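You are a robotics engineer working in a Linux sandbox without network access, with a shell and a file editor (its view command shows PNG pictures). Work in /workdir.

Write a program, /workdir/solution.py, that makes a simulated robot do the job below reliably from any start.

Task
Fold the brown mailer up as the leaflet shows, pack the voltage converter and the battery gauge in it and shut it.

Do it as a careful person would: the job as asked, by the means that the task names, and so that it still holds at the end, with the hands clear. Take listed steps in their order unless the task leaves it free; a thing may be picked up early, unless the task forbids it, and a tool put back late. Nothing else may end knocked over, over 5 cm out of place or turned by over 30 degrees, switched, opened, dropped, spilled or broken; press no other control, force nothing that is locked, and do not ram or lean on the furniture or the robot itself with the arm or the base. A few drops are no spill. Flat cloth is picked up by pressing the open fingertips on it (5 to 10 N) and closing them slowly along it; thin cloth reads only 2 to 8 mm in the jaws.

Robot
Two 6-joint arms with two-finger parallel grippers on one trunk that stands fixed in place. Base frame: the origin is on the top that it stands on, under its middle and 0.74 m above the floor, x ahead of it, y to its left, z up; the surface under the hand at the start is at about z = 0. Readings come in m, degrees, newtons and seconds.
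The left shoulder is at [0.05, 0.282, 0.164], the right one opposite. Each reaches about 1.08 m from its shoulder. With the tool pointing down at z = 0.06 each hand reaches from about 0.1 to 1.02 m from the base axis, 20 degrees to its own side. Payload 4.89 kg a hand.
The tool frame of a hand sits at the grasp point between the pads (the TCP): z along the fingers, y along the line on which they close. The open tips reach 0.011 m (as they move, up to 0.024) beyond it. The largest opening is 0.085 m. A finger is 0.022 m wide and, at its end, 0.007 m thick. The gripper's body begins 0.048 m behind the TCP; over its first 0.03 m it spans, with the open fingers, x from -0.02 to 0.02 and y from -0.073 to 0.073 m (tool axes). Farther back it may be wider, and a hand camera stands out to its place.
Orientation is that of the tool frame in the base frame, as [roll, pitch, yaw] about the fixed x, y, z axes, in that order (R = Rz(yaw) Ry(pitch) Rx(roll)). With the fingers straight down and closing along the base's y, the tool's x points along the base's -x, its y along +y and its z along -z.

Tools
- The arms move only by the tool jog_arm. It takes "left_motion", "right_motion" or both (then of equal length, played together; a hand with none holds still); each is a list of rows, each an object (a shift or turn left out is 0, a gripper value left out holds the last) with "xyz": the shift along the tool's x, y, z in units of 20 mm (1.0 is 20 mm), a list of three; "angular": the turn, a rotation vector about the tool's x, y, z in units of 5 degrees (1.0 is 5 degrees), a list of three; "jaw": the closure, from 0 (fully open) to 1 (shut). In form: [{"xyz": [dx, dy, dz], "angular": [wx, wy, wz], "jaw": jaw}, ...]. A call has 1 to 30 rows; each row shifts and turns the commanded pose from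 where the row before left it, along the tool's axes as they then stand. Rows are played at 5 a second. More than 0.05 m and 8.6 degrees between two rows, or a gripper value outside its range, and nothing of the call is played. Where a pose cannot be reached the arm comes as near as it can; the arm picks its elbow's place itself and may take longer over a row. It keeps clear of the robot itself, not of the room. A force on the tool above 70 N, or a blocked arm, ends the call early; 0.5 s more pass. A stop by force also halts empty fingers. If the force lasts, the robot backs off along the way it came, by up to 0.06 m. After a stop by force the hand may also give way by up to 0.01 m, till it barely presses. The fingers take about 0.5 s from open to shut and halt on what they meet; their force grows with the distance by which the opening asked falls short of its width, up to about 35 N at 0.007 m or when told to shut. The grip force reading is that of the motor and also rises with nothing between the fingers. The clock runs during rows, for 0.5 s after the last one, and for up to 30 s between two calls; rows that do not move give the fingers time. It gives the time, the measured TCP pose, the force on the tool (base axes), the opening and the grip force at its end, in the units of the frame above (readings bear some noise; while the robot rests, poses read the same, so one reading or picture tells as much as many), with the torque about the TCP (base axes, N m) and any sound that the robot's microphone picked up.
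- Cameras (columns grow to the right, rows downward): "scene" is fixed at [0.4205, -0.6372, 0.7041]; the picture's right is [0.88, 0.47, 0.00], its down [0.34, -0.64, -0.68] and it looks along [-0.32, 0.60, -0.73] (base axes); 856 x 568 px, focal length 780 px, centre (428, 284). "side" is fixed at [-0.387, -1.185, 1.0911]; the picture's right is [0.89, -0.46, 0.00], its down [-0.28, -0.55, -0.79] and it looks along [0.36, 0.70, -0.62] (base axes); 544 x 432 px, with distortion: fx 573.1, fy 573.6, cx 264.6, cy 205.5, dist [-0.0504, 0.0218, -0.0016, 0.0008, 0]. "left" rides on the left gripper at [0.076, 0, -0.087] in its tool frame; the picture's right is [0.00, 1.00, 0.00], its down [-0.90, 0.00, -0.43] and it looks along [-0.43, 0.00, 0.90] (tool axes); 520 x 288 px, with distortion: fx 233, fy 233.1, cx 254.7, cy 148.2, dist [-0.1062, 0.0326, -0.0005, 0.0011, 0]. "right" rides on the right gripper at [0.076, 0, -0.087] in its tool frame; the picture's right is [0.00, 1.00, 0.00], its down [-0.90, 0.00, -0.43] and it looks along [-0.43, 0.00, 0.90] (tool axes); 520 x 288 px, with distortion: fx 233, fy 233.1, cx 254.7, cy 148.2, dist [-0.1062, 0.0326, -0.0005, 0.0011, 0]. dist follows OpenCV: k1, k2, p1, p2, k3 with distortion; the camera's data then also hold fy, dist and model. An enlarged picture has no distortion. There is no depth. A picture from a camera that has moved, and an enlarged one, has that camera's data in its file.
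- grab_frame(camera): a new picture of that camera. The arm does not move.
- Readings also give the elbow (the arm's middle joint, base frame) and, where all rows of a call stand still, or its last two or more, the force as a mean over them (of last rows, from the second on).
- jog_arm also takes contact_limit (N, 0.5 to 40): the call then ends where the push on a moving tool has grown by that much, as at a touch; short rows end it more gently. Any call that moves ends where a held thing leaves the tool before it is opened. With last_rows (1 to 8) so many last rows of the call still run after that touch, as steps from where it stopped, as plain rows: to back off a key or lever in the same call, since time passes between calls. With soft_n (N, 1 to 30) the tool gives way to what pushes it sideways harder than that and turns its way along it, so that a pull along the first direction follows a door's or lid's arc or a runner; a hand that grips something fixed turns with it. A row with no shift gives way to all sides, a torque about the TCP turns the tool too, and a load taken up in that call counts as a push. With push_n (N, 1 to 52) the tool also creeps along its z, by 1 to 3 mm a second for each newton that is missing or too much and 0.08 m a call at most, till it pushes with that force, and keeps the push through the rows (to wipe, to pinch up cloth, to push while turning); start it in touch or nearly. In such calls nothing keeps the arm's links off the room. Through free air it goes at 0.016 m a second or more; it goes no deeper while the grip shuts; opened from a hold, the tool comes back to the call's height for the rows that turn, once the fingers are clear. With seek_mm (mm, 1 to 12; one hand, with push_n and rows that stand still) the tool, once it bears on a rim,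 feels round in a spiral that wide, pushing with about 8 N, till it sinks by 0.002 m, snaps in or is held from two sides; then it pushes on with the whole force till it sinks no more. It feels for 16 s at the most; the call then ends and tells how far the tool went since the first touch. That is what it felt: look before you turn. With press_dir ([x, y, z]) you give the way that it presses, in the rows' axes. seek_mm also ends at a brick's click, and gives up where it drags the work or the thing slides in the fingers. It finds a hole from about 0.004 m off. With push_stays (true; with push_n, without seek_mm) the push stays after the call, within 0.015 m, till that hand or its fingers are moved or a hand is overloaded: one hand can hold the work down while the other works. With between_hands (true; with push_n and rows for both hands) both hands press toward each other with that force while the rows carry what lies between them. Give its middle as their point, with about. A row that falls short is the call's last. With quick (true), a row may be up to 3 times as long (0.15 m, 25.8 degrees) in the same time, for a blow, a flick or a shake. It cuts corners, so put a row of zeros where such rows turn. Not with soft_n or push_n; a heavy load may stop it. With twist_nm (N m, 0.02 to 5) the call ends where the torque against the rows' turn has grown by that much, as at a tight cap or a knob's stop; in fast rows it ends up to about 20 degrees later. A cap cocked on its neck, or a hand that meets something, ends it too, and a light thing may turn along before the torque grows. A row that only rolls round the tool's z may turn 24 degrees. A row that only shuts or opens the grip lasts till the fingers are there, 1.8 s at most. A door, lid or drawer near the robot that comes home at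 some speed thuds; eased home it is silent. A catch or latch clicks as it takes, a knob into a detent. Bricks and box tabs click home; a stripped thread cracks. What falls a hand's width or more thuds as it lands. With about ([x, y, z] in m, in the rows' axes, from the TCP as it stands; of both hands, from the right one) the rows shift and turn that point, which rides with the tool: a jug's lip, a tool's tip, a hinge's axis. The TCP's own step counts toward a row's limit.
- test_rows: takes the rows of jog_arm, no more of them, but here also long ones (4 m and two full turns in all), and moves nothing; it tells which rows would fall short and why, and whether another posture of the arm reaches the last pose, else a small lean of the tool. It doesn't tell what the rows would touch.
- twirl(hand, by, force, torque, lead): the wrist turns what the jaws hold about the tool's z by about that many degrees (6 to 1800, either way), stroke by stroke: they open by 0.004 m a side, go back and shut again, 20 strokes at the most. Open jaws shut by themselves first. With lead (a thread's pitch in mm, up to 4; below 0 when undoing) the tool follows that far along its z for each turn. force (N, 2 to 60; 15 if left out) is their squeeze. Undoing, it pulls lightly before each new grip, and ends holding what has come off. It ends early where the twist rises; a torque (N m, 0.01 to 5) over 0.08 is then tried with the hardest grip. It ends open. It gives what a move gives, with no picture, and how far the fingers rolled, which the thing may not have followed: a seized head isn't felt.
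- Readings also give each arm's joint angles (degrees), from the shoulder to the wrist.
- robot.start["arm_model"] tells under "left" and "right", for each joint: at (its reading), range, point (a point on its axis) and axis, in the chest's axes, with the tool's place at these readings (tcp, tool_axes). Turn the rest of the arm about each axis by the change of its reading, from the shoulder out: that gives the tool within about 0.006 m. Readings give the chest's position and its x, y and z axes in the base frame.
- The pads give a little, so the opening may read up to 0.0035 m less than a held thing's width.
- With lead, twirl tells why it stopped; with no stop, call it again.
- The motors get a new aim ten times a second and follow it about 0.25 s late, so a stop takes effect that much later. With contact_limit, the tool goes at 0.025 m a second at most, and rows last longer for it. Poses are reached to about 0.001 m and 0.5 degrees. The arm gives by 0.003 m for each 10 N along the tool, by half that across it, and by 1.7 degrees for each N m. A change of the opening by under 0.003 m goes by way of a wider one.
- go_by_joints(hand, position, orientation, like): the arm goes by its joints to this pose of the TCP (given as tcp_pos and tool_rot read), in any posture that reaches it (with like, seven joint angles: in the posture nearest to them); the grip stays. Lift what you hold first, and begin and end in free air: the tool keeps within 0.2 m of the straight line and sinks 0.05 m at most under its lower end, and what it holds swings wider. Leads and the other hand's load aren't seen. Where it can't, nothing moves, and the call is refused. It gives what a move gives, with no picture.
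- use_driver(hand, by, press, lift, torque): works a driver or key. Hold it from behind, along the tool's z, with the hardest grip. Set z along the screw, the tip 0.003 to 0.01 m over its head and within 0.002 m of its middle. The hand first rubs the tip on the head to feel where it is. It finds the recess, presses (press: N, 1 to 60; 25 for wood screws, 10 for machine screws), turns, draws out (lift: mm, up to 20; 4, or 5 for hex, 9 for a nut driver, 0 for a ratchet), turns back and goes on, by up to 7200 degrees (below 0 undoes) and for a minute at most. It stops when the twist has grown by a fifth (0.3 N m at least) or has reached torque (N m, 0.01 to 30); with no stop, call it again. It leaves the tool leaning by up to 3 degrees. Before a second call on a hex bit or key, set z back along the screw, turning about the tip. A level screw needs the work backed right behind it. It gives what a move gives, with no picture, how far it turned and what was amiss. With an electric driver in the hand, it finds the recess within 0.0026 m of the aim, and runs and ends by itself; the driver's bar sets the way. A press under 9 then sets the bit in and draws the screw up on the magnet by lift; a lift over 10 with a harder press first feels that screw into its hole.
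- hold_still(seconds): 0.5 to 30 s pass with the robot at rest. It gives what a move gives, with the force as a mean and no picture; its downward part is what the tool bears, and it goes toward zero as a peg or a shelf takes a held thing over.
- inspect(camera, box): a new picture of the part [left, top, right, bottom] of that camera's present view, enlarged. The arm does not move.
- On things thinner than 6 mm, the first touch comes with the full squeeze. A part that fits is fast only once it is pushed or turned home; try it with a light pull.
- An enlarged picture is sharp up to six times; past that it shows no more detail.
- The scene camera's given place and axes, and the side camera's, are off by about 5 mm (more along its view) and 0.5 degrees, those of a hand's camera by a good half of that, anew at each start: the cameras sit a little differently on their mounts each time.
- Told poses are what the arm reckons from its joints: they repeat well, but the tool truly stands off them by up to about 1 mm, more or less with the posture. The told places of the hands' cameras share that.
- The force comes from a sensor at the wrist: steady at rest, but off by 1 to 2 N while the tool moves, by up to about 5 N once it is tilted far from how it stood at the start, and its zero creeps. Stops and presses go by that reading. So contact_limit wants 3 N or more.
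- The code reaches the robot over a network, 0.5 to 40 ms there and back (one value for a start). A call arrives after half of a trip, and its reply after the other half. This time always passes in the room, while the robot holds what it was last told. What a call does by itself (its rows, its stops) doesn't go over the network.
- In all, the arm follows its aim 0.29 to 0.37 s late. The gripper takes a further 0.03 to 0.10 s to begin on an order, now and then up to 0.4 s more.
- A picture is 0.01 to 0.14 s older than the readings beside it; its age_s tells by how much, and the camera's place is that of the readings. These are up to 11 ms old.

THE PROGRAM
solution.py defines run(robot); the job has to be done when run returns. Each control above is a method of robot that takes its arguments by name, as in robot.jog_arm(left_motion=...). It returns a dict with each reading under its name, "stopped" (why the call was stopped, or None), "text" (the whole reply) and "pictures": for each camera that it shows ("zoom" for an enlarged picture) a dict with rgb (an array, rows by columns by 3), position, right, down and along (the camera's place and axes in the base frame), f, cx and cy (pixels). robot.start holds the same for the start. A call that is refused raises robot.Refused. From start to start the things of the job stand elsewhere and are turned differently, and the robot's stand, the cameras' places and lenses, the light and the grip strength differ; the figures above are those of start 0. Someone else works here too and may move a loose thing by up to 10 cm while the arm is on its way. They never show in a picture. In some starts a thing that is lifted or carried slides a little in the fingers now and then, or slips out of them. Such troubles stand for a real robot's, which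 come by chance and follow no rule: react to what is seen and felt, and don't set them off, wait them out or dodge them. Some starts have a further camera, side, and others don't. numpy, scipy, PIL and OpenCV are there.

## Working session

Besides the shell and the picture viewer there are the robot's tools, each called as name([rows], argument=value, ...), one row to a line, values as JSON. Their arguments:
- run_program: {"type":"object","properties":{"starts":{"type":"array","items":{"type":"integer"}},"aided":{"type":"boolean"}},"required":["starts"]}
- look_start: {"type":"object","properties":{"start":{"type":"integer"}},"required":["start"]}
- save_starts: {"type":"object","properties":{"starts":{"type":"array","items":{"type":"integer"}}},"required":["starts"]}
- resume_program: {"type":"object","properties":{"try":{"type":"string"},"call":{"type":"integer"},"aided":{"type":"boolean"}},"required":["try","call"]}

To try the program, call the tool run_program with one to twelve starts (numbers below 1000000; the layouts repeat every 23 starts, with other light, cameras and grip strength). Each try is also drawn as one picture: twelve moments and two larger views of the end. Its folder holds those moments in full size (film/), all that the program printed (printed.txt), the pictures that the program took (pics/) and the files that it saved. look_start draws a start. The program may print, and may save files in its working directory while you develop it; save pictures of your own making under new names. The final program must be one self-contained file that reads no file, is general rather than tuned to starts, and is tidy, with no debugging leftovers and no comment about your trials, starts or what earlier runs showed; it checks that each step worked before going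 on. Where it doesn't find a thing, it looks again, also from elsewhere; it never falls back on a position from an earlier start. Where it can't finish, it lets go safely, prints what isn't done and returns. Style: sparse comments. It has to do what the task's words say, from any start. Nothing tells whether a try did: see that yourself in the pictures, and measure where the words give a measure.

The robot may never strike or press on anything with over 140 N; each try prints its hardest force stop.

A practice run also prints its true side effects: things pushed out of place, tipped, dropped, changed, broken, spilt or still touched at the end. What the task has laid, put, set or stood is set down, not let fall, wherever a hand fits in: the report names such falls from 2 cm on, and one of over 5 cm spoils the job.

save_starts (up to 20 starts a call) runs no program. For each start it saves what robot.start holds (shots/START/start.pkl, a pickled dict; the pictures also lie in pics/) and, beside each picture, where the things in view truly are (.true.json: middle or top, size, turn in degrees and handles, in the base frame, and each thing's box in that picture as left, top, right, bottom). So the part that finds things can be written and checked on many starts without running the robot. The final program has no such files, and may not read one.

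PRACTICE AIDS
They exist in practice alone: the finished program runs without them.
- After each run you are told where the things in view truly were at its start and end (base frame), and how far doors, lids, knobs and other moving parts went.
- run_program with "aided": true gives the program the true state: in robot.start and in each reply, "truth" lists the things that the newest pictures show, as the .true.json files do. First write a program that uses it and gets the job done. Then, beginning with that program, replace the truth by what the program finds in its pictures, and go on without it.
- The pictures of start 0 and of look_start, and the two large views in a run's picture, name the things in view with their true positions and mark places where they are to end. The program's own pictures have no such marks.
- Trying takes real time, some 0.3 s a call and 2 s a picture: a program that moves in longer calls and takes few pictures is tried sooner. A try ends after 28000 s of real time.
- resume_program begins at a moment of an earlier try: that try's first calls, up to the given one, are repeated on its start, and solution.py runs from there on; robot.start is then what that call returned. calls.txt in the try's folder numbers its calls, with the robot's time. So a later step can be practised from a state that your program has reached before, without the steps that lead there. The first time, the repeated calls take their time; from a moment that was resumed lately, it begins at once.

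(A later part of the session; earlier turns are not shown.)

```bash
cd /workdir; cat src/00*.py src/10_geometry.py src/20_rig.py
```

```text
"""Folds the roll-end mailer, packs the converter and the gauge in it and shuts it."""
import contextlib
import heapq
import itertools
import re

import cv2
import numpy as np
from scipy import ndimage
from scipy.optimize import least_squares
from scipy.spatial.distance import cdist
from scipy.spatial.transform import Rotation

SIDE = {'left': 1, 'right': -1}
OTHER = {'left': 'right', 'right': 'left'}


class Trouble(Exception):
    pass


class Cramped(Trouble):
    pass


def vec(*values):
    return np.array(values, float)


X, Y, Z = np.eye(3)


def unit(v):
    return v / np.linalg.norm(v)


def turn(axis, degrees):
    return cv2.Rodrigues(unit(axis) * np.radians(degrees))[0]


def cos(degrees):
    return np.cos(np.radians(degrees))


def sin(degrees):
    return np.sin(np.radians(degrees))


def wrap(degrees, period=360):
    return (degrees + period / 2) % period - period / 2


def rotvec(R):
    return Rotation.from_matrix(R).as_rotvec()


def upright(x, lean=0, toward=X):
    """Tool axes: fingers down, camera toward x, then the wrist leaned toward a direction."""
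    x = unit(vec(x[0], x[1], 0))
    return turn(np.cross(Z, toward), lean) @ np.column_stack([x, np.cross(x, Z), -Z])


def reach_of(jaw):
    """How far the fingertips stand beyond the TCP."""
    return 0.011 + 0.0132 * (1 - (1 - jaw) ** 2)


def jaw_for(opening):
    return float(np.clip(1 - opening / 0.085, 0, 1))


def pose_at(point, R, local, jaw=1.0):
    """The pose (position, axes, jaw) that brings a point of the tool to a place."""
    return point - R @ local, R, jaw


def between(a, b, step=0.04, swing=8.0, extra_roll=0):
    """Poses that lead from a to b; the roll about the tool's z may go the long way round."""
    axis = np.cross(a[1][:, 2], b[1][:, 2])
    tilt = np.degrees(np.arctan2(np.linalg.norm(axis), a[1][:, 2] @ b[1][:, 2]))
    axis = axis if tilt > 1e-6 else Z
    rest = (turn(axis, tilt) @ a[1]).T @ b[1]
    roll = np.degrees(np.arctan2(rest[1, 0], rest[0, 0]))
    roll -= np.sign(roll) * extra_roll
    n = int(max(1, np.ceil(np.linalg.norm(b[0] - a[0]) / step), np.ceil(np.hypot(tilt, roll) / swing)))
    return [(a[0] + (b[0] - a[0]) * t, turn(axis, tilt * t) @ a[1] @ turn(Z, roll * t), a[2] + (b[2] - a[2]) * t)
            for t in np.arange(1, n + 1) / n]


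def through(poses, **limits):
    return [p for a, b in zip(poses, poses[1:]) for p in between(a, b, **limits)]


def shifted(pose, shift):
    return pose[0] + shift, pose[1], pose[2]


# ---- the robot as balls (x, y, z, radius)

def chain(a, b, radius, n):
    points = a[..., None, :] + (b - a)[..., None, :] * np.linspace(0, 1, n)[:, None]
    return np.concatenate([points, np.full((*points.shape[:-1], 1), radius)], -1)


POST = np.vstack([chain(vec(0, 0, 0.008), vec(0, 0, 0.035), 0.046, 3), chain(vec(-0.06, 0, 0.09), vec(0.035, 0, 0.09), 0.034, 5),
                  chain(vec(0, 0, 0.1), vec(-0.12, 0, 0.8), 0.023, 28)])
ARM_FEET = np.vstack([chain(vec(0.06, y, 0), vec(0.06, y, 0.2), radius, n)[:k] for y in (0.42, -0.42) for radius, n, k in ((0.088, 2, 1), (0.068, 6, 6))])
NOTHING = np.zeros((0, 4))
PADS = 6  # so many of a hand's first balls are its pads
ELBOW_ROOM = 0.27, 0.68  # how far the arms may swing out behind and beside the stand
AMPLE = 0.03


def hand_shape(jaw):
    w, tip = 0.0425 * (1 - jaw), reach_of(jaw)
    finger = [(0.005, w + 0.003, tip - 0.007, 0.006), (-0.005, w + 0.003, tip - 0.007, 0.006), (0, w + 0.004, tip - 0.019, 0.011),
              (0, w + 0.008, tip - 0.034, 0.013), (0, 0.016 + 0.85 * w, tip - 0.05, 0.015), (0, 0.03 + 0.6 * w, -0.042, 0.017),
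              (0, 0.045 + 0.24 * w, -0.062, 0.019), (0, 0.02, -0.068, 0.022), (0, 0.025, -0.09, 0.022)]
    balls = [(x, s * y, z, r) for x, y, z, r in finger for s in (1, -1)]
    balls += [(-0.038, 0, -0.096, 0.02), (-0.038, 0, -0.112, 0.02), (0.082, 0, -0.098, 0.026), (0.05, 0, -0.115, 0.014)]
    return balls + [(0, 0, z, 0.04) for z in (-0.125, -0.15, -0.18, -0.21, -0.242, -0.265)]


HAND_SHAPES = np.array([hand_shape(jaw) for jaw in np.linspace(0, 1, 101)])


def hand_balls(path, shape=None):
    p, R, jaw = map(np.array, zip(*path))
    balls = HAND_SHAPES[np.rint(jaw * 100).astype(int)] if shape is None else np.tile(shape, (len(p), 1, 1))
    balls[..., :3] = p[:, None] + balls[..., :3] @ R.transpose(0, 2, 1)
    return balls


def arm_balls(hand, path):
    """For each pose the balls of the arm's upper and lower part; and how far the path stays from the arm's limits."""
    p, R, _ = map(np.array, zip(*path))
    s = SIDE[hand]
    shoulder, wrist = np.tile(vec(0.06, 0.42 * s, 0.164), (len(p), 1)), p - 0.242 * R[..., 2]
    dx, dy, _ = (wrist - shoulder).T
    out = np.hypot(dx, dy)
    pan = np.arctan2(dy, dx) + s * np.arcsin(0.134 / np.maximum(out, 0.135))
    ahead, inward = np.stack([np.cos(pan), np.sin(pan), 0 * pan], 1), s * np.stack([np.sin(pan), -np.cos(pan), 0 * pan], 1)
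    link = s * np.cross(inward, R[..., 2])
    bent = np.linalg.norm(link, axis=1)
    link /= bent[:, None] + 1e-9
    bend = wrist - 0.1 * link
    x, z = ((bend - shoulder) * ahead).sum(1), (bend - shoulder)[:, 2]
    span = np.hypot(x, z)
    last = np.unwrap(np.arctan2(-s * (R[..., 1] * link).sum(1), -(R[..., 0] * link).sum(1)))
    lift = np.arctan2(x, z) - np.arccos(np.clip((span ** 2 + 0.425 ** 2 - 0.392 ** 2) / (2 * 0.425 * span), -1, 1))
    elbow = shoulder + 0.425 * (np.sin(lift)[:, None] * ahead + np.cos(lift)[:, None] * Z)
    upper = [chain(shoulder - 0.08 * Z, shoulder + 0.02 * Z, 0.065, 3), chain(shoulder + 0.06 * inward, shoulder + 0.158 * inward, 0.06, 3),
             chain(shoulder + 0.138 * inward, elbow + 0.138 * inward, 0.052, 9), chain(elbow + 0.15 * inward, elbow + 0.02 * inward, 0.057, 4)]
    forearm = elbow + 0.007 * inward, bend - 0.127 * inward
    lower = [chain(forearm[0], 1.055 * forearm[1] - 0.055 * forearm[0], 0.046, 11), chain(bend - 0.147 * inward, bend, 0.042, 5),
             chain(bend - 0.02 * link, wrist, 0.042, 4)]
    slack = np.min([out - 0.17, bent - 0.4, span - 0.17, 0.795 - span, 0.15 * (np.radians(171) - abs(last))])
    return np.hstack(upper), np.hstack(lower), slack


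def all_balls(hand, path):
    return np.hstack([hand_balls(path), *arm_balls(hand, path)[:2]]).reshape(-1, 4)


def bulk(hand, path):
    """The arm as the robot reckons it when it keeps its arms apart: stouter, and with open fingers."""
    upper, lower, _ = arm_balls(hand, path)
    parts = hand_balls(path), hand_balls([(p, R, 0) for p, R, _ in path])[:, :16], lower[:, 11:], lower[:, :11], upper
    return np.hstack([part + vec(0, 0, 0, more) for part, more in zip(parts, (0.002, -0.005, 0.004, 0.01, 0.032))]).reshape(-1, 4)


def gap(a, b):
    """The least distance between two sets of balls, up to AMPLE."""
    a = a.reshape(-1, 4)
    for _ in range(3):
        if not len(b):
            return AMPLE
        low, high = (b[:, :3] - b[:, 3:]).min(0) - AMPLE, (b[:, :3] + b[:, 3:]).max(0) + AMPLE
        a, b = b, a[np.all((a[:, :3] + a[:, 3:] > low) & (a[:, :3] - a[:, 3:] < high), 1)]
    return (cdist(a[:, :3], b[:, :3]) - a[:, 3:] - b[:, 3]).min(initial=AMPLE)


def clearance(hand, path, hard, bodies=NOTHING, load=None, enough=-1.0):
    """The least room along a path; bodies are the other arm's, load is what the hand holds."""
    upper, lower, least = arm_balls(hand, path)
    if least < enough:
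        return least
    own = hand_balls(path)
    apart = np.linalg.norm(own[:, PADS:, None, :3] - upper[:, None, :, :3], axis=3) - own[:, PADS:, None, 3] - upper[:, None, :, 3]
    x, y, z, radius = np.hstack([own[:, PADS:], lower, upper]).T
    least = min(least, apart.min(), (z - radius).min() + 0.01, (x - radius).min() + ELBOW_ROOM[0], ELBOW_ROOM[1] - (abs(y) + radius).max())
    if load is not None:
        own = np.hstack([own, hand_balls(path, load)])
    for part, others in itertools.product((own, lower, upper), (POST, hard)):
        if least >= enough:
            least = min(least, gap(part, others))
    if least >= enough and len(bodies):
        least = min(least, gap(bulk(hand, path), bodies), gap(own, bodies))
    return least


def sampled(path, count=12):
    return path[::max(1, len(path) // count)] + path[-1:]


# ---- the mailer: u along its length, v toward the lid, from the middle of its floor

CARD = 0.003
HINGE_V, HINGE_U, EAR_U = 0.0515, 0.088, 0.085


def mirrored(half):
    return half + [(-u, v) for u, v in half[::-1]]


def make_panels():
    """name: (parent, distance of the hinge from the middle, outward direction, outline in the flat blank)."""
    notch = [(0.011 * cos(a), -0.111 + 0.011 * sin(a)) for a in (0, 30, 60)]
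    corner = [(0.0524 + 0.02 * cos(a), 0.243 + 0.02 * sin(a)) for a in (0, 30, 60, 90)]
    panels = {'floor': (None, HINGE_V, Y, mirrored([(0.088, -0.0515), (0.088, 0.0515)])),
              'front': ('floor', HINGE_V, -Y, mirrored(notch[::-1] + [(0.085, -0.111), (0.085, -0.0515)])),
              'back': ('floor', HINGE_V, Y, mirrored([(0.085, 0.0515), (0.085, 0.11)])),
              'lid': ('back', 0.11, Y, mirrored([(0.0778, 0.11), (0.0778, 0.21)])),
              'flap': ('lid', 0.21, Y, mirrored([(0.0724, 0.21)] + corner))}
    ear = [(0.085, 0.0545), (0.1327, 0.0545), (0.1327, 0.0935), (0.1074, 0.107), (0.085, 0.109)]
    wing = [(0.0778, 0.113), (0.0837, 0.114), (0.096, 0.12), (0.1117, 0.1335), (0.1268, 0.154), (0.1268, 0.1864), (0.0778, 0.204)]
    inner = [(0.154, 0.0486), (0.2117, 0.0455), (0.2117, 0.009), (0.2144, 0.009)]
    for s in (1, -1):
        ends = {'outer': ('floor', HINGE_U, [(0.088, -0.0529), (0.147, -0.0529), (0.147, 0.0529), (0.088, 0.0529)]),
                'top': (('outer', s), 0.147, [(0.147, -0.0529), (0.154, -0.0486), (0.154, 0.0486), (0.147, 0.0529)]),
                'inner': (('top', s), 0.154, [(u, -v) for u, v in inner] + inner[::-1]),
                'front ear': ('front', EAR_U, [(u, -v) for u, v in ear[::-1]]),
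                'back ear': ('back', EAR_U, ear), 'wing': ('lid', 0.077, wing)}
        for name, (parent, hinge, outline) in ends.items():
            panels[name, s] = (parent, hinge, s * X, [(s * u, v) for u, v in outline[::s]])
    return {name: (*rest, np.array([(u, v, CARD / 2) for u, v in outline])) for name, (*rest, outline) in panels.items()}


PANELS = make_panels()


def spread(outline, step):
    """Points on and within an outline."""
    rim = [a + (b - a) * t for a, b in zip(outline, np.roll(outline, -1, 0))
           for t in np.arange(0, 1, step / max(step, np.linalg.norm(b - a)))]
    low, high = outline.min(0), outline.max(0)
    grid = [vec(u, v, low[2]) for u in np.arange(low[0] + step, high[0], step) for v in np.arange(low[1] + step, high[1], step)]
    return np.array(rim + [p for p in grid if cv2.pointPolygonTest(outline[:, :2].astype('f4'), (p[0], p[1]), False) > 0])


PANEL_POINTS = {name: spread(panel[3], 0.012) for name, panel in PANELS.items()}


class Mailer:
    """Where the mailer lies and how far each crease is folded (degrees); the floor's is minus the back's while it rests on its lid."""

    def __init__(self, x, y, yaw, folds=None):
        self.centre, self.yaw, self.R = vec(x, y, 0), yaw, turn(Z, yaw)
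        self.folds = {**dict.fromkeys(PANELS, 0), **(folds or {})}
        self.u, self.v = self.R[:, 0], self.R[:, 1]

    def at(self, u, v, z):
        return self.centre + self.R @ vec(u, v, z)

    def local(self, point):
        return (point - self.centre) @ self.R

    def moved(self, x, y, yaw):
        return Mailer(x, y, yaw, self.folds)

    def near(self, other, distance, degrees):
        return np.linalg.norm(self.centre - other.centre) < distance and abs(wrap(self.yaw - other.yaw)) < degrees

    def folded(self, folds):
        return Mailer(*self.centre[:2], self.yaw, {**self.folds, **folds})

    def frames(self):
        """For each panel, the turn and shift that take it from the flat blank to its place."""
        frames = {None: (self.R, self.centre)}
        for name, (parent, hinge, out, _) in PANELS.items():
            R, t = frames[parent]
            fold, pivot = turn(np.cross(out, Z), self.folds[name]), hinge * out + CARD / 2 * Z
            frames[name] = R @ fold, t + R @ (pivot - fold @ pivot)
        return frames

    def balls(self, without=()):
        frames = self.frames()
        points = np.vstack([p @ frames[n][0].T + frames[n][1] for n, p in PANEL_POINTS.items() if n not in without])
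        return np.column_stack([points, np.full(len(points), CARD / 2)])


# ---- the arms

def around_shoulder(hand, path, bulge):
    """Bends a straight path into an arc about the arm's first axis."""
    axis = vec(0.06, 0.42 * SIDE[hand], 0)
    t = np.linspace(0, 1, len(path))
    (x0, y0, _), (x1, y1, _) = path[0][0] - axis, path[-1][0] - axis
    radius = np.interp(t, (0, 1), np.hypot((x0, x1), (y0, y1))) + bulge * np.sin(np.pi * t)
    angle = np.interp(t, (0, 1), np.arctan2((y0, y1), (x0, x1)))
    return [(axis + vec(r * np.cos(a), r * np.sin(a), p[2]), R, jaw) for r, a, (p, R, jaw) in zip(radius, angle, path)]


class Rig:
    """Keeps the commanded poses and turns paths of poses into rows."""

    def __init__(self, robot):
        self.robot, self.reading, self.clicks = robot, robot.start, 0
        self.aim = {h: (*self.measured(h), jaw_for(robot.start[h + '_opening'])) for h in SIDE}

    def measured(self, hand):
        return vec(*self.reading[hand + '_tcp_pos']), Rotation.from_euler('xyz', self.reading[hand + '_tool_rot'], True).as_matrix()

    def force(self, hand):
        return vec(*self.reading[hand + '_force'])

    def opening(self, hand):
        return self.reading[hand + '_opening']

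    def rows(self, hand, path):
        rows, (p, R, _) = [], self.aim[hand]
        for q, S, jaw in path:
            rows.append({'xyz': (R.T @ (q - p) / 0.02).tolist(), 'angular': (np.degrees(rotvec(R.T @ S)) / 5).tolist(),
                         'jaw': float(np.clip(jaw, 0, 1))})
            p, R = q, S
        return rows

    def play(self, paths, carrying=False, **options):
        """Plays a path for one hand or both; False if that was stopped on the way."""
        count = max(map(len, paths.values()))
        paths = {h: list(path) + [path[-1]] * (count - len(path)) for h, path in paths.items()}
        first = 0
        while first < count:
            part = {h: path[first:first + 30] for h, path in paths.items()}
            self.reading = self.robot.jog_arm(**{h + '_motion': self.rows(h, path) for h, path in part.items()}, **options)
            self.aim.update({h: path[-1] for h, path in part.items()})
            self.clicks += 'click' in self.reading['text']
            stop = self.reading['stopped']
            if not stop and 'out of reach' in self.reading['text']:
                if any(np.linalg.norm(self.measured(h)[0] - self.aim[h][0]) > 0.008 for h in part):
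                    raise Cramped('a hand cannot reach its place')
            if not stop:
                first += 30
                continue
            row = re.search(r'row (\d+)', stop)
            done = min(count - 1, first + (int(row[1]) - 1 if row else 0))
            self.aim = {h: (*self.measured(h), paths[h][done][2] if h in paths else self.aim[h][2]) for h in SIDE}
            if carrying or 'left the tool' not in stop:
                return False
            # Card that was only brushed by both pads counts as let go, too.
            first = done + 1
            rest = {h: through([self.aim[h], path[min(first, count - 1)]], step=0.01) + path[first + 1:] for h, path in paths.items()}
            return self.play(rest, **options)
        return True

    def go(self, hand, *poses, step=0.04, swing=8.0, **options):
        return self.play({hand: through([self.aim[hand], *poses], step=step, swing=swing)}, **options)

    def move(self, hand, *poses, **options):
        if not self.go(hand, *poses, **options):
            raise Trouble(f"the {hand} hand was stopped: {self.reading['stopped']}")

    def grip(self, hand, jaw, rows=2):
        self.play({hand: [(*self.aim[hand][:2], jaw)] * rows})

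    def touch(self, hand, shift, force=4.0, step=0.002):
        """Moves till the tool meets something; True if it did."""
        return not self.go(hand, shifted(self.aim[hand], shift), step=step, contact_limit=force)

    def press(self, hand, force):
        """Bears down with this force till the hand is next moved."""
        pose = self.aim[hand]
        self.play({hand: [pose] * 6}, push_n=force, push_stays=True, press_dir=(pose[1].T @ -Z).tolist())
        self.resync(hand)

    def wait(self, seconds):
        self.reading = self.robot.hold_still(seconds=seconds)

    def bodies(self, hand):
        return bulk(hand, [self.aim[hand]])

    def route(self, hand, goal, hard, load=None, tries=1500):
        """A path to the goal that keeps clear of everything, or None."""
        ends, bodies = (self.aim[hand], goal), self.bodies(OTHER[hand])

        def free(path, need):
            return clearance(hand, path[:1] + through(path, step=0.012, swing=4), hard, bodies, load, need) >= need

        def raised(pose, height, along_tool):
            return shifted(pose, max(0, height - pose[0][2]) * (pose[1][:, 2] / min(-0.7, pose[1][2, 2]) if along_tool else Z))

        rooms = [clearance(hand, [pose], hard, bodies, load) - 0.002 for pose in ends]
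        for margin, height in itertools.product((0.02, 0.01), (0, 0.06, 0.11, 0.16, 0.22, 0.3)):
            exits = [[p for p in (raised(pose, height, False), raised(pose, height, True)) if free([pose, p], min(margin, room))][:1]
                     for pose, room in zip(ends, rooms)]
            for a, b, bulge, extra in itertools.product(*exits, (None, 0, -0.05, 0.08), (0, 360)):
                middle = [a] + between(a, b, 0.03, 7, extra)
                middle = middle if bulge is None else around_shoulder(hand, middle, bulge)
                if free(middle, margin):
                    return through([ends[0]] + middle + [goal])
        # Else two trees of random steps grow from the ends till they meet.
        trees, chance = [[[pose]] for pose in ends], np.random.default_rng(0)
        for n in range(tries):
            branch = trees[n % 2][chance.integers(len(trees[n % 2]))]
            p, R, jaw = branch[-1]
            size = chance.uniform(0.2, 1)
            pose = p + size * chance.normal((0, 0, 0.04), 0.07), turn(Z, size * chance.normal(0, 35)) @ turn(chance.normal(size=3), 14 * size) @ R, jaw
            if pose[1][2, 2] < -0.7 and pose[0][2] > min(p[2], 0.1) and free([branch[-1], pose], 0.01 if len(branch) > 1 else min(0.01, rooms[n % 2])):
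                trees[n % 2].append(branch + [pose])
                for other in sorted(trees[1 - n % 2], key=lambda b: np.linalg.norm(b[-1][0] - pose[0]) + 0.1 * np.linalg.norm(b[-1][1] - pose[1]))[:3]:
                    if free([pose, other[-1]], 0.01):
                        return through((branch + [pose] + other[::-1])[::1 - 2 * (n % 2)])
        return None

    def travel(self, hand, goal, hard, load=None):
        path = self.route(hand, goal, hard, load)
        if path is None:
            raise Cramped(f'the {hand} hand finds no free way')
        if not self.play({hand: path + [goal]}, carrying=load is not None):
            raise Trouble(f"the {hand} hand was stopped on its way: {self.reading['stopped']}")
        self.resync(hand)
        if np.linalg.norm(self.aim[hand][0] - goal[0]) > 0.0015:
            self.move(hand, goal)
            self.resync(hand)

    def resync(self, hand):
        """In free air the hand stands where it is aimed."""
        self.aim[hand] = (*self.measured(hand), self.aim[hand][2])cat: 'src/00*.py': No such file or directory
```

```bash
cd /workdir; cat src/40_strokes.py src/45_plan.py
```

```text
# ---- strokes of the hands

def tip_corner(R, jaw, direction):
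    """The point of the fingertips' ends that lies farthest along a direction (tool frame)."""
    d = np.tanh(30 * (direction @ R))
    return vec(0.011 * d[0], (0.0425 * (1 - jaw) + 0.007) * d[1], reach_of(jaw))


def tip_at(point, R, direction, jaw=1.0):
    return pose_at(point, R, tip_corner(R, jaw, direction), jaw)


def carried(pose, source, target):
    """Where a hand that holds the mailer is once the mailer has gone from source to target."""
    return target.at(*source.local(pose[0])), target.R @ source.R.T @ pose[1], pose[2]


def swung(pose, pivot, axis, degrees):
    R = turn(axis, degrees)
    return pivot + R @ (pose[0] - pivot), R @ pose[1], pose[2]


def push_arc(hinge, out, x, radii, angles, leans):
    """A fingertip behind a panel, driving it round its crease while the hand leans outward."""
    path = []
    for radius, a, lean in np.broadcast(radii, angles, leans):
        along, normal = cos(a) * out + sin(a) * Z, cos(a) * Z - sin(a) * out
        path.append(tip_at(hinge + radius * along - CARD / 2 * normal, upright(x, lean, out), normal if a > 90 else -out))
    return path


def press_paths(spots, away, height=0.03):
    """Ways to come down on a spot with the shut fingers, the wrist leaning away."""
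    return [[tip_at(spot + z * Z, upright(turn(Z, roll) @ away, lean, turn(Z, way) @ away), -Z) for z in (height, 0.007, 0)]
            for lean in (12, 27) for way in (0, 45, -45, 90, -90) for spot in spots for roll in (0, 90, 180, 270)]


def top_paths(mailer, end, u, v, leans, slants):
    """Ways to come down on the top of a rolled wall."""
    out = end * mailer.u
    return [[pose_at(mailer.at(end * u, v, z), turn(mailer.u, slant) @ upright(x, lean, out), vec(0, 0, reach_of(1))) for z in (0.095, 0.072, 0.065)]
            for lean in leans for slant in slants for x in (-mailer.v, mailer.v, out)]


def front_grips(mailer, end, leans):
    """Ways to pinch the front wall toward one end: above it and on it."""
    (R, shift), angle = mailer.frames()['front'], mailer.folds['front'] - mailer.folds['floor']
    along, spot = -R[:, 1], R @ vec(0.035 * end, -HINGE_V - 0.024, CARD / 2) + shift
    return [[pose_at(spot + back * along, turn(mailer.u, 90 - angle) @ upright(x * mailer.u, lean, end * mailer.u), vec(0, 0, 0.024), jaw)
             for back, jaw in ((0.055, jaw_for(0.03)), (0, jaw_for(0.03)), (0, 1.0))] for lean in leans for x in (end, -end)]


def sliding_grips(mailer):
    """Ways to take hold of the mailer to slide it: by its front wall, or while that is flat with both fingertips on its floor."""
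    if mailer.folds['front'] > 45:
        return [grip for lean in (0, 15, 28) for end in (1, -1) for grip in front_grips(mailer, end, [lean])]
    sides, jaw = (mailer.v, -mailer.v, mailer.u, -mailer.u), jaw_for(0.06)
    return [[pose_at(mailer.at(0, 0.01, CARD + z + 0.011 * sin(abs(lean))), upright(x, lean, x), vec(0, 0, reach_of(jaw)), jaw) for z in (0.03, 0.007, 0)]
            for lean in (0, 20, -20) for x in sides]


def pry_paths(mailer, u):
    """Beside the flat front wall's edge, and up with it."""
    out = -mailer.v
    return [push_arc(mailer.at(u, -HINGE_V, CARD / 2), out, x, (0.0675, 0.06, 0.06), (6, 0, 50), 0) for x in (out, -out)]


def front_paths(mailer, us):
    """Under the raised front wall and over to the inside."""
    out, angles = -mailer.v, np.linspace(max(10, mailer.folds['front'] - 10), 138, 22)
    for u, x, lean in itertools.product(us, (-out, out), (30, 18)):
        hinge = mailer.at(u, -HINGE_V, CARD / 2)
        arc = push_arc(hinge, out, x, 0.05, angles, np.interp(angles, (0, 90, 138), (20, lean, 6)))
        yield [shifted(arc[0], 0.02 * out)] + arc


def back_paths(mailer, end):
    """Under the raised tuck flap, over to the front, then down the back wall to overbend its crease and off again."""
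    out, first = mailer.v, max(4, mailer.folds['back'] - 6)
    for lean, u, x in itertools.product((28, 20, 12), (0.035, 0), (out, -out)):
        hinge, angles = mailer.at(u * end, HINGE_V, CARD / 2), np.linspace(first, 136, 28)
        radii = np.interp(angles, (first, first + 36), (0.2115 - 0.0235 * np.tan(np.radians(lean)), 0.198))
        arc = push_arc(hinge, out, x, radii, angles, np.interp(angles, (first, 35, 70, 120), (lean, lean, 30, 0)))
        arc += push_arc(hinge, out, x, np.linspace(0.198, 0.048, 8), np.linspace(136, 126, 8), 10)
        angles = np.r_[130:163:4, 158:93:-8]
        arc += push_arc(hinge, out, x, 0.048, angles, np.interp(angles, (94, 126, 150), (30, 10, 0)))
        yield [shifted(arc[0], 0.02 * out + 0.004 * Z)] + arc + [shifted(arc[-1], 0.025 * out + 0.01 * Z)]


def finger_against(point, R, normal, toward, jaw):
    """A fingertip's side just touching a face; of open jaws, the finger that lies toward a direction."""
    y, thick = (0, 0.007) if jaw == 1 else (np.sign(toward @ R[:, 1]) * (0.0425 * (1 - jaw) + 0.0035), 0.0035)
    depth = abs(normal @ R[:, 0]) * 0.011 + abs(normal @ R[:, 1]) * thick
    return pose_at(point - depth * normal, R, vec(0, y, reach_of(jaw)), jaw)


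# jaw, turn of the hand at the start and the end, lean outward and to the front at the start and the end, height
SWEEPS = {'front ear': [(1, (90, 90), (14, 0), (8, 14), 0.03), (1, (270, 270), (14, 10), (5, 28), 0.03), (1, (0, 90), (14, 0), (8, 14), 0.03)],
          'back ear': [(1, (0, 90), (42, 0), (15, 30), 0.022), (1, (270, 270), (42, 0), (10, 32), 0.022),
                       (0, (90, 90), (23, 0), (10, 28), 0.038), (0, (270, 270), (23, 0), (10, 35), 0.038)],
          'wing': [(jaw, (roll, roll), (lean, 0), (8, 28), 0.108) for jaw, lean in ((0, 12), (1, 20)) for roll in (90, 270)]}


def sweep_paths(mailer, panel, last_angle):
    """Ways for a fingertip to sweep an ear or a wing round, from behind its wall to the inside, and to let it go."""
    name, end = panel
    side, out = -1 if name == 'front ear' else 1, end * mailer.u
    first_angle = min(0, mailer.folds[panel]) - 20
    angles = np.linspace(first_angle, last_angle, int((last_angle - first_angle) / 10) + 1)
    frames = [mailer.folded({panel: a}).frames()[panel] for a in angles]
    for jaw, rolls, first, last, height in SWEEPS[name]:
        path = []
        for t, (R, shift) in zip(np.interp(angles, (40, 135), (0, 1)), frames):
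            roll, lean, slant = vec(rolls[0], *first) * (1 - t) + vec(rolls[1], *last) * t
            axes = turn(mailer.u, slant) @ upright(cos(roll) * out - sin(roll) * mailer.v, lean, out)
            point = R @ vec(end * (PANELS[panel][1] + 0.04 - 0.003 * t), side * (HINGE_V + height), 0) + shift
            path.append(finger_against(point, axes, R[:, 2], -out, jaw))
        yield [shifted(path[0], 0.008 * (out + side * mailer.v))] + path + path[-2:-10:-1] + [shifted(path[-9], 0.015 * out + 0.01 * Z)]


def nudge_paths(mailer, end):
    """Ways to push the back wall upright by its wing."""
    for path in sweep_paths(mailer.folded({'back': 80}), ('wing', end), 0):
        yield [path[0], path[1], shifted(path[1], -0.056 * mailer.v), path[1], path[0]]


def roll_paths(mailer, end):
    for x, v, slant in ((-1, -0.008, 8), (-1, -0.01, 14), (-1, -0.005, 22), (1, -0.003, 29)):
        yield roll_path(mailer, end, x * mailer.v, v, slant)


def roll_path(mailer, end, x, v, slant):
    """The inner finger raises an end panel and drives it over the ears while the outer one backs it."""
    out = end * mailer.u
    keys = [(0.238, 0.012, 25, None)]
    keys += [(HINGE_U + 0.107 * cos(a) + 0.007, 0.0015 + 0.107 * sin(a), np.interp(a, (40, 85), (25, 15)), None) for a in range(10, 86, 5)]
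    for a in range(0, 91, 10):
        u = 0.0845 - 0.046 * sin(a) + 0.0115 * cos(a)
        keys.append((u, 0.0605 + 0.046 * cos(a) + 0.0015 * sin(a), 15, max(u, np.interp(a, (70, 90), (0.098, 0.094)))))
    if mailer.folds['top', end] + mailer.folds['inner', end] > 55:
        # A panel that has sprung back from a roll is taken between the open fingers.
        keys = [(0.097, 0.139, 35, 0.166), (0.063, 0.089, 35, 0.132), (0.022, 0.092, 35, 0.091), (0.032, 0.074, 24, 0.091)]
    keys += [(0.042, 0.054, 13, 0.091), (0.045, 0.045, 10, 0.0905), (0.047, 0.036, 6, 0.0905), (0.052, 0.03, 3, 0.0905),
             (0.06, 0.027, 0, 0.09), (0.067, 0.028, 0, 0.09), (0.074, 0.032, 0, 0.0897), (0.079, 0.034, 0, 0.0897)]
    path = []
    for u, z, lean, outer in keys:
        R = turn(mailer.u, slant) @ upright(x, lean, out)
        opening = 0 if outer is None else (outer - u) / cos(lean)
        jaw = jaw_for(opening)
        path.append(pose_at(mailer.at(end * u, v, z), R, vec(0, -np.sign(R[:, 1] @ out) * opening / 2, reach_of(jaw)), jaw))
    return path


def flap_paths(mailer, end):
    """Pinches the flap from above and turns it about its crease."""
    R, shift = mailer.frames()['flap']
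    along, hinge = R[:, 1], R @ vec(0.035 * end, 0.21, CARD / 2) + shift
    slant = np.degrees(np.arctan2(-along @ mailer.v, along[2]))
    for lean, x in itertools.product((10, 25, 0), (end, -end)):
        axes = turn(mailer.u, slant) @ upright(x * mailer.u, lean, end * mailer.u)
        above, on = [pose_at(hinge + r * along, axes, vec(0, 0, reach_of(1)), jaw_for(0.04)) for r in (0.07, 0.02)]
        yield [above, on] + [swung((*on[:2], 1), hinge, mailer.u, a) for a in range(0, 81, 5)]


def shut_paths(mailer, end):
    for u, x in itertools.product((0.01, 0.025, 0.04), (end, -end)):
        yield shut_path(mailer, end * u, x * mailer.u)


def shut_path(mailer, u, x):
    """The front finger folds the flap, the rear one drives the lid; together they tuck the flap in."""
    def face(name, v, lid, flap):
        R, shift = mailer.folded({'back': 91, 'lid': lid, 'flap': flap}).frames()[name]
        return R @ vec(u, v, 0) + shift, -R[:, 2]

    first, rest, path = mailer.folds['lid'], mailer.folds['flap'], []
    keys = [(first, flap, 0.042, -25) for flap in np.linspace(rest - 20, 95, 10)]
    keys += [(lid, np.interp(lid, (0, 35), (95, 118)), np.interp(lid, (0, 60, 74), (0.042, 0.034, 0.02)), np.interp(lid, (0, 74), (-25, 30)))
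             for lid in np.linspace(first, 74, 11)[1:]]
    for lid, flap, reach, slant in keys:
        R = turn(mailer.u, slant) @ upright(x)
        back = np.sign(R[:, 1] @ mailer.v) * R[:, 1]
        (point, normal), (hinge, rear) = face('flap', 0.21 + reach, lid, flap), face('lid', 0.11, lid, flap)
        point = point + 0.007 * back * (normal @ back > 0)
        opening = np.clip((hinge - point) @ rear / (back @ rear), 0.045 if flap < 90 else 0.02, 0.07)
        path.append(pose_at(point + opening / 2 * back, R, vec(0, 0, reach_of(jaw_for(opening))), jaw_for(opening)))
    reach = (point + opening * back - hinge) @ np.cross(rear, mailer.u) * -1
    for t in np.linspace(0.125, 1, 8):
        lid, opening = 74 + 12 * t, 0.06
        R = turn(mailer.u, 30 - 22 * t) @ upright(x)
        back = np.sign(R[:, 1] @ mailer.v) * R[:, 1]
        point = face('lid', 0.11 + abs(reach), lid, 90)[0]
        path.append(pose_at(point - opening / 2 * back, R, vec(0, 0, reach_of(jaw_for(opening))), jaw_for(opening)))
    return path


def square_paths(mailer, end):
    """Ways to push the front wall of the shut mailer upright."""
    for lean, x in itertools.product((12, 0, 25), (end * mailer.u, -end * mailer.u, mailer.v, -mailer.v)):
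        yield [tip_at(mailer.at(0.025 * end, -HINGE_V - away, 0.042), upright(x, lean, -mailer.v), mailer.v) for away in (0.03, 0.014, -0.004)]


def thing_grips(thing):
    """Ways to grip a block across its width: above it and on it."""
    for spare, lean, side, x in itertools.product((0.024, 0.012), (12, 22, 30, 40), (1, -1), (1, -1)):
        R, jaw = upright(x * thing.along, lean, side * thing.along), jaw_for(thing.width + spare)
        on = pose_at(thing.centre + (0.0065 + 0.011 * sin(lean)) * Z, R, vec(0, 0, reach_of(jaw_for(thing.width))), jaw)
        yield [shifted(on, 0.06 * Z), on]


def set_down(grip, thing, spot, height):
    """The poses that lower a gripped block from a height to a spot."""
    R = turn(Z, spot.yaw - thing.yaw)
    down = spot.centre + R @ (grip[0] - thing.centre), R @ grip[1], jaw_for(thing.width + 0.004)
    return [shifted(down, height * Z), down]


def slots(mailer, thing, ends):
    """Where a block may lie across the mailer toward these ends."""
    return [Block(mailer.at(end * (0.048 - 0.6 * thing.width), 0.004, 0), mailer.yaw + yaw, thing.length, thing.width)
            for end in ends for yaw in (90, -90)]


# ---- planning: which hand works where, and where the mailer has to lie for it

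GOOD, FAIR = 0.012, 0.003  # room that is sought, and room that will do
GIVE = vec(0, 0, 0, 0.009)  # card yields, so a hand may come that much nearer to it
WALL = ('outer', 'top', 'inner')
REST = {hand: (vec(0.46, 0.47 * s, 0.38), upright(-X), 0.0) for hand, s in SIDE.items()}
PARKED = {hand: bulk(hand, [pose]) for hand, pose in REST.items()}
SHOULDERS = np.array([(0.06 + 0.15 * cos(a), s * (0.42 + 0.15 * sin(a)), 0.164, 0.06) for s in (1, -1) for a in range(-130, -54, 15)])
STAND = np.vstack([POST, ARM_FEET, SHOULDERS, *(all_balls(hand, [pose]) for hand, pose in REST.items())])


def placed(balls, source, target):
    return np.column_stack([source.local(balls[:, :3]) @ target.R.T + target.centre, balls[:, 3]])


class Step:
    """The ways, in order of liking, to do a part of some work with the leading or the helping hand."""

    def __init__(self, leading, paths, card, moved=NOTHING):
        self.leading, self.paths = leading, list(paths)
        self.tall = np.vstack([card[card[:, 2] > 0.1] - GIVE / 2, moved[moved[:, 2] > 0.2]])
        self.rooms = [gap(hand_balls(sampled(path))[:, PADS:], card - GIVE) for path in self.paths]

    def ways(self, leader, source, place, room, space, enough):
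        """(room, path, the balls that the arm sweeps) of each way that has enough room with the mailer at a place."""
        hand, hard = leader if self.leading else OTHER[leader], np.vstack([room, placed(self.tall, source, place)])
        for path, inherent in zip(self.paths, self.rooms):
            if inherent >= enough:
                poses = [carried(pose, source, place) for pose in sampled(path)]
                free = min(inherent, clearance(hand, poses, hard, enough=enough))
                if free >= enough and len(space):
                    free = min(free, gap(arm_balls(hand, poses)[0], space))
                if free >= enough:
                    yield free, path, bulk(hand, sampled(poses, 6))


class Work:
    """Steps of both hands; space is where the card moves, left where it then stands, bearing what needs the table under it."""

    def __init__(self, mailer, end, steps, space=NOTHING, bearing=(), left=NOTHING, hands=tuple(SIDE)):
        self.mailer, self.end, self.steps, self.space, self.left, self.hands = mailer, end, steps, space, left, hands
        self.bearing = np.array([(*point, 0) for point in (mailer.centre, *bearing)])
        self.most = min(max(step.rooms) for step in steps)

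    def choose(self, hand, place, room, bench, enough, cap):
        """The least room and a path for each step, with the mailer at this place; None if there is less than enough."""
        space = placed(self.space, self.mailer, place)
        limit = min(cap, gap(space, np.vstack([room, POST, ARM_FEET])), gap(placed(self.left, self.mailer, place), STAND))
        if limit < enough or not bench.holds(placed(self.bearing, self.mailer, place), 0.012):
            return None
        ways, best = [], None
        for step in self.steps:
            ways.append(list(step.ways(hand, self.mailer, place, room, space[space[:, 2] > 0.09], enough)))
            if not ways[-1]:
                return None
        for least, first, bodies in ways[0]:
            least, paths = min(least, limit), [first]
            for others in ways[1:]:
                most, chosen = enough - 0.001, None
                for free, path, balls in others:
                    if least >= enough and most < cap and free > most + 0.001:
                        free = min(free, gap(balls, bodies))
                        most, chosen = (free, path) if free > most + 0.001 else (most, chosen)
                least, paths = min(least, most), paths + [chosen]
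            if least >= enough:
                best, enough = (least, paths), least + 0.001
        return best


def moving(mailer, panel, angles):
    """The balls of the card that rises off the table as a crease takes these angles."""
    balls = np.vstack([mailer.folded({panel: angle}).balls() for angle in angles])
    return balls[balls[:, 2] > 0.008]


def tipped(back):
    """With its back wall only a little up, the mailer rests on its lid."""
    return {'back': back, 'floor': -back}


def holding(mailer, end, leans=(25, 15, 8, 0), tilt=0):
    """The helping hand pinches the front wall, sets it upright and may tilt the mailer about its own end."""
    paths, pivot, card = [], mailer.at(end * HINGE_U, 0, 0), mailer.balls(without=['front'])
    for path in front_grips(mailer, end, leans):
        erect = swung(path[-1], mailer.at(0, -HINGE_V, CARD / 2), mailer.u, mailer.folds['front'] - 89)
        paths.append(path + [erect, swung(erect, pivot, end * mailer.v, tilt)])
    tilted = np.column_stack([(card[:, :3] - pivot) @ turn(end * mailer.v, tilt).T + pivot, card[:, 3]])
    return Step(False, paths, card, tilted)


def front_works(mailer):
    """The wall is pried up in line with the hand that holds the floor down, else the blank would turn about that hand."""
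    swing, card = moving(mailer, 'front', (30, 60, 90, 135)), mailer.balls(without=['front'])
    for u in (0.03, -0.03, 0.06, -0.06):
        steps = [Step(False, press_paths([mailer.at(u, 0.02, CARD)], mailer.v), np.vstack([card, swing])),
                 Step(True, pry_paths(mailer, u), card), Step(True, front_paths(mailer, np.sign(u) * vec(-0.035, -0.06, 0.06, 0.035)), card)]
        yield Work(mailer, 0, steps, swing)


def crease_works(mailer):
    pivot, angles = mailer.at(0, HINGE_V, CARD / 2), np.arange(5, 56, 5) + mailer.folds['floor']
    tilted = np.vstack([mailer.folded(tipped(a)).balls() for a in (20, 40, 55)])
    for end in (1, -1):
        swings = [path + [swung(path[-1], pivot, -mailer.u, max(0, a)) for a in angles] for path in front_grips(mailer, end, (0, 15, 28))]
        spots = [mailer.at(-end * u, 0.09, CARD) for u in (0.07, 0.04)]
        steps = Step(True, swings, mailer.balls(without=['front'])), Step(False, press_paths(spots, -end * mailer.u), tilted)
        yield Work(mailer, end, steps, tilted[tilted[:, 2] > 0.008], spots)


def back_works(mailer):
    height, mailer = 0.03 - 0.07 * sin(mailer.folds['floor']), mailer.folded({'floor': 0})
    swing = moving(mailer, 'back', (mailer.folds['back'], 30, 50, 70, 90, 105, 120, 135, 148))
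    lid = ['back', 'lid', 'flap', *itertools.product(('wing', 'back ear'), (1, -1))]
    for end, u in itertools.product((1, -1), (0.15, 0.18)):
        spot = mailer.at(-end * u, 0, CARD)
        steps = Step(True, back_paths(mailer, end), mailer.balls(without=lid)), Step(False, press_paths([spot], -end * mailer.u, height), swing)
        yield Work(mailer, end, steps, swing, [spot], moving(mailer, 'back', [88]))


def loose_ears(mailer, end):
    return [(name, end) for name in ('back ear', 'front ear') if mailer.folds[name, end] < 75]


def end_works(mailer, ends):
    for end in ends:
        ears, wall = [('back ear', end), ('front ear', end)], [(name, end) for name in WALL]
        erect, sweeps = mailer.folded({'front': 89, 'back': min(91, mailer.folds['back'])}), []
        for ear in loose_ears(mailer, end):
            sweeps.append(Step(True, sweep_paths(erect, ear, 160 if ear[0] == 'back ear' else 150), erect.balls(without=[ear])))
            erect = erect.folded({ear: 90})
        rolled = erect.folded(dict.fromkeys(wall, 90))
        steps = [holding(mailer, -end, (15, 25, 8, 0), 12 * (mailer.folds['outer', end] < 8)),
                 Step(True, roll_paths(erect, end), erect.balls(without=ears + wall)), *sweeps,
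                 Step(True, nudge_paths(erect, end), erect.balls(without=[('wing', end)])),
                 Step(True, top_paths(rolled, end, 0.0815, -0.005, (0, 10), (10, 20)), rolled.balls())]
        yield Work(mailer, end, steps, moving(mailer, ('outer', end), (15, 45, 70, 90)), [mailer.at(-end * HINGE_U, 0, 0), mailer.at(end * 0.06, 0, 0)])


def wing_works(mailer, ends):
    for end in ends:
        wing = 'wing', end
        yield Work(mailer, end, [holding(mailer, -end), Step(True, sweep_paths(mailer, wing, 168), mailer.balls(without=[wing]))])


def flap_works(mailer):
    for end in (1, -1):
        yield Work(mailer, end, [holding(mailer, -end), Step(True, flap_paths(mailer, end), mailer.balls(without=['flap']))])


def shut_works(mailer):
    swing = moving(mailer.folded({'flap': 100}), 'lid', (0, 25, 50, 75))
    for end in (1, -1):
        steps = [Step(True, shut_paths(mailer, end), mailer.balls(without=['lid', 'flap', ('wing', 1), ('wing', -1)])),
                 Step(False, top_paths(mailer, -end, 0.0895, 0, (25, 15), (0, 15, 25)), swing),
                 Step(True, square_paths(mailer, end), mailer.folded({'lid': 90, 'flap': 90}).balls())]
        yield Work(mailer, end, steps, bearing=[mailer.at(-end * 0.0895, 0, 0)])


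def best_work(works, place, room, bench, enough, cap):
    """(room, work, leading hand, paths) with the most room, or None."""
    best = None
    for work in works:
        for hand in work.hands:
            found = work.choose(hand, place, room, bench, enough, cap)
            if found:
                best, enough = (found[0], work, hand, found[1]), found[0] + 0.001
                if found[0] >= cap:
                    return best
    return best


def room_map(mailer, fixed, xs, ys, yaws):
    """The room round the card for each turn and place of a grid."""
    cell, card = (xs[1] - xs[0]) / 4, mailer.local(mailer.balls()[:, :3])
    gx, gy, gz = np.arange(xs[0] - 0.3, xs[-1] + 0.3, cell), np.arange(ys[0] - 0.3, ys[-1] + 0.3, cell), np.arange(0, card[:, 2].max() + 0.01, 0.01)
    field = np.full((len(gz), len(gx), len(gy)), AMPLE, 'f4')
    for *middle, radius in fixed:
        i, j, k = [slice(*np.searchsorted(axis, (c - radius - AMPLE, c + radius + AMPLE))) for axis, c in zip((gx, gy, gz), middle)]
        distance = np.sqrt((gx[i, None] - middle[0]) ** 2 + (gy[j] - middle[1]) ** 2 + (gz[k, None, None] - middle[2]) ** 2)
        field[k, i, j] = np.minimum(field[k, i, j], distance - radius - CARD / 2)
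    cells = [np.rint((card @ turn(Z, yaw).T + (0.3, 0.3, 0)) / (cell, cell, 0.01)).astype(int) for yaw in yaws]
    return np.array([np.min([field[k, i::4, j::4][:len(xs), :len(ys)] for i, j, k in points], 0) for points in cells])


def ways_from(mailer, bench, room, most=400):
    """Ways (lists of places) on which the mailer can slide to free places on the table, the shortest first."""
    xs, ys = [c + 0.01 * np.arange(int((low - c) * 100) - 1, int((high - c) * 100) + 2)
              for c, low, high in zip(mailer.centre, np.minimum(mailer.centre[:2], (0.06, -0.24)), np.maximum(mailer.centre[:2], (0.38, 0.24)))]
    yaws = mailer.yaw + np.arange(-180, 181, 5)
    rooms = room_map(mailer, np.vstack([room, STAND]), xs, ys, yaws)
    for (k, yaw), (i, x) in itertools.product(enumerate(yaws), enumerate(xs)):
        if not bench.holds(PANELS['floor'][3] @ turn(Z, yaw).T + x * X, -0.018):
            rooms[k, i] = -1
    rooms = np.pad(rooms, 1, constant_values=-1)
    start = len(yaws) // 2 + 1, abs(xs - mailer.centre[0]).argmin() + 1, abs(ys - mailer.centre[1]).argmin() + 1
    moves = [(move, np.linalg.norm(move)) for move in itertools.product((-1, 0, 1), repeat=3) if any(move)]
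    queue, came = [(0, start, None)], {}
    while queue:
        cost, cell, before = heapq.heappop(queue)
        if cell not in came:
            came[cell] = before
            for (k, i, j), length in moves:
                near = cell[0] + k, cell[1] + i, cell[2] + j
                # Card that starts against something may only move away from it.
                if near not in came and rooms[near] > max(-0.5, min(0.004, max(rooms[cell] - 0.001, rooms[start] - 0.002))):
                    heapq.heappush(queue, (cost + length * (1 + 300 * max(0, GOOD - rooms[near])), near, cell))
    goals = [cell for cell in came if cell != start and rooms[cell] > min(0.007, rooms[start] + 0.004)]
    for cell in goals[::len(goals) // most + 1]:
        way = []
        while cell:
            way.append(mailer.moved(xs[cell[1] - 1], ys[cell[2] - 1], yaws[cell[0] - 1]))
            cell = came[cell]
        yield way[::-1]


def slide_path(way, room, hops=3):
    """The first stretch of a way that one grip can do, if new grips can do the rest: (place, hand, path) or None."""
    mailer, best = way[0], (1, None, None)
    card = mailer.balls(without=['front', 'floor']) - GIVE
    card = card[card[:, 2] > 0.008]

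    def free(hand, grip, place):
        poses = [carried(pose, mailer, place) for pose in grip[:2]]
        return (clearance(hand, poses, room, PARKED[OTHER[hand]], enough=0.006) >= 0.006
                and gap(all_balls(hand, poses), placed(card, mailer, place)) > GOOD)

    for grip, hand in itertools.product(sliding_grips(mailer), SIDE):
        count = next((n for n, place in enumerate(way) if not free(hand, grip, place)), len(way))
        best = max(best, (count, hand, grip), key=lambda b: b[0])
        if count == len(way):
            break
    count, hand, grip = best
    if grip and (count == len(way) or hops > 1 and slide_path(way[count - 1:], room, hops - 1)):
        return way[count - 1], hand, grip + [carried(grip[-1], mailer, place) for place in way[1:count]]
    return None


def find_place(works, mailer, room, bench, enough, shunned):
    """A slide toward the nearest place with good room for one of the works, else toward the best; or None."""
    best = None
    for way in ways_from(mailer, bench, room):
        found = not any(way[-1].near(other, 0.03, 20) for other in shunned) and best_work(works, way[-1], room, bench, enough, GOOD)
        slide = found and slide_path(way, room)
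        if slide:
            best, enough = slide, found[0] + 0.001
            if found[0] >= min(GOOD, found[1].most) - 0.001:
                break
    return best
```

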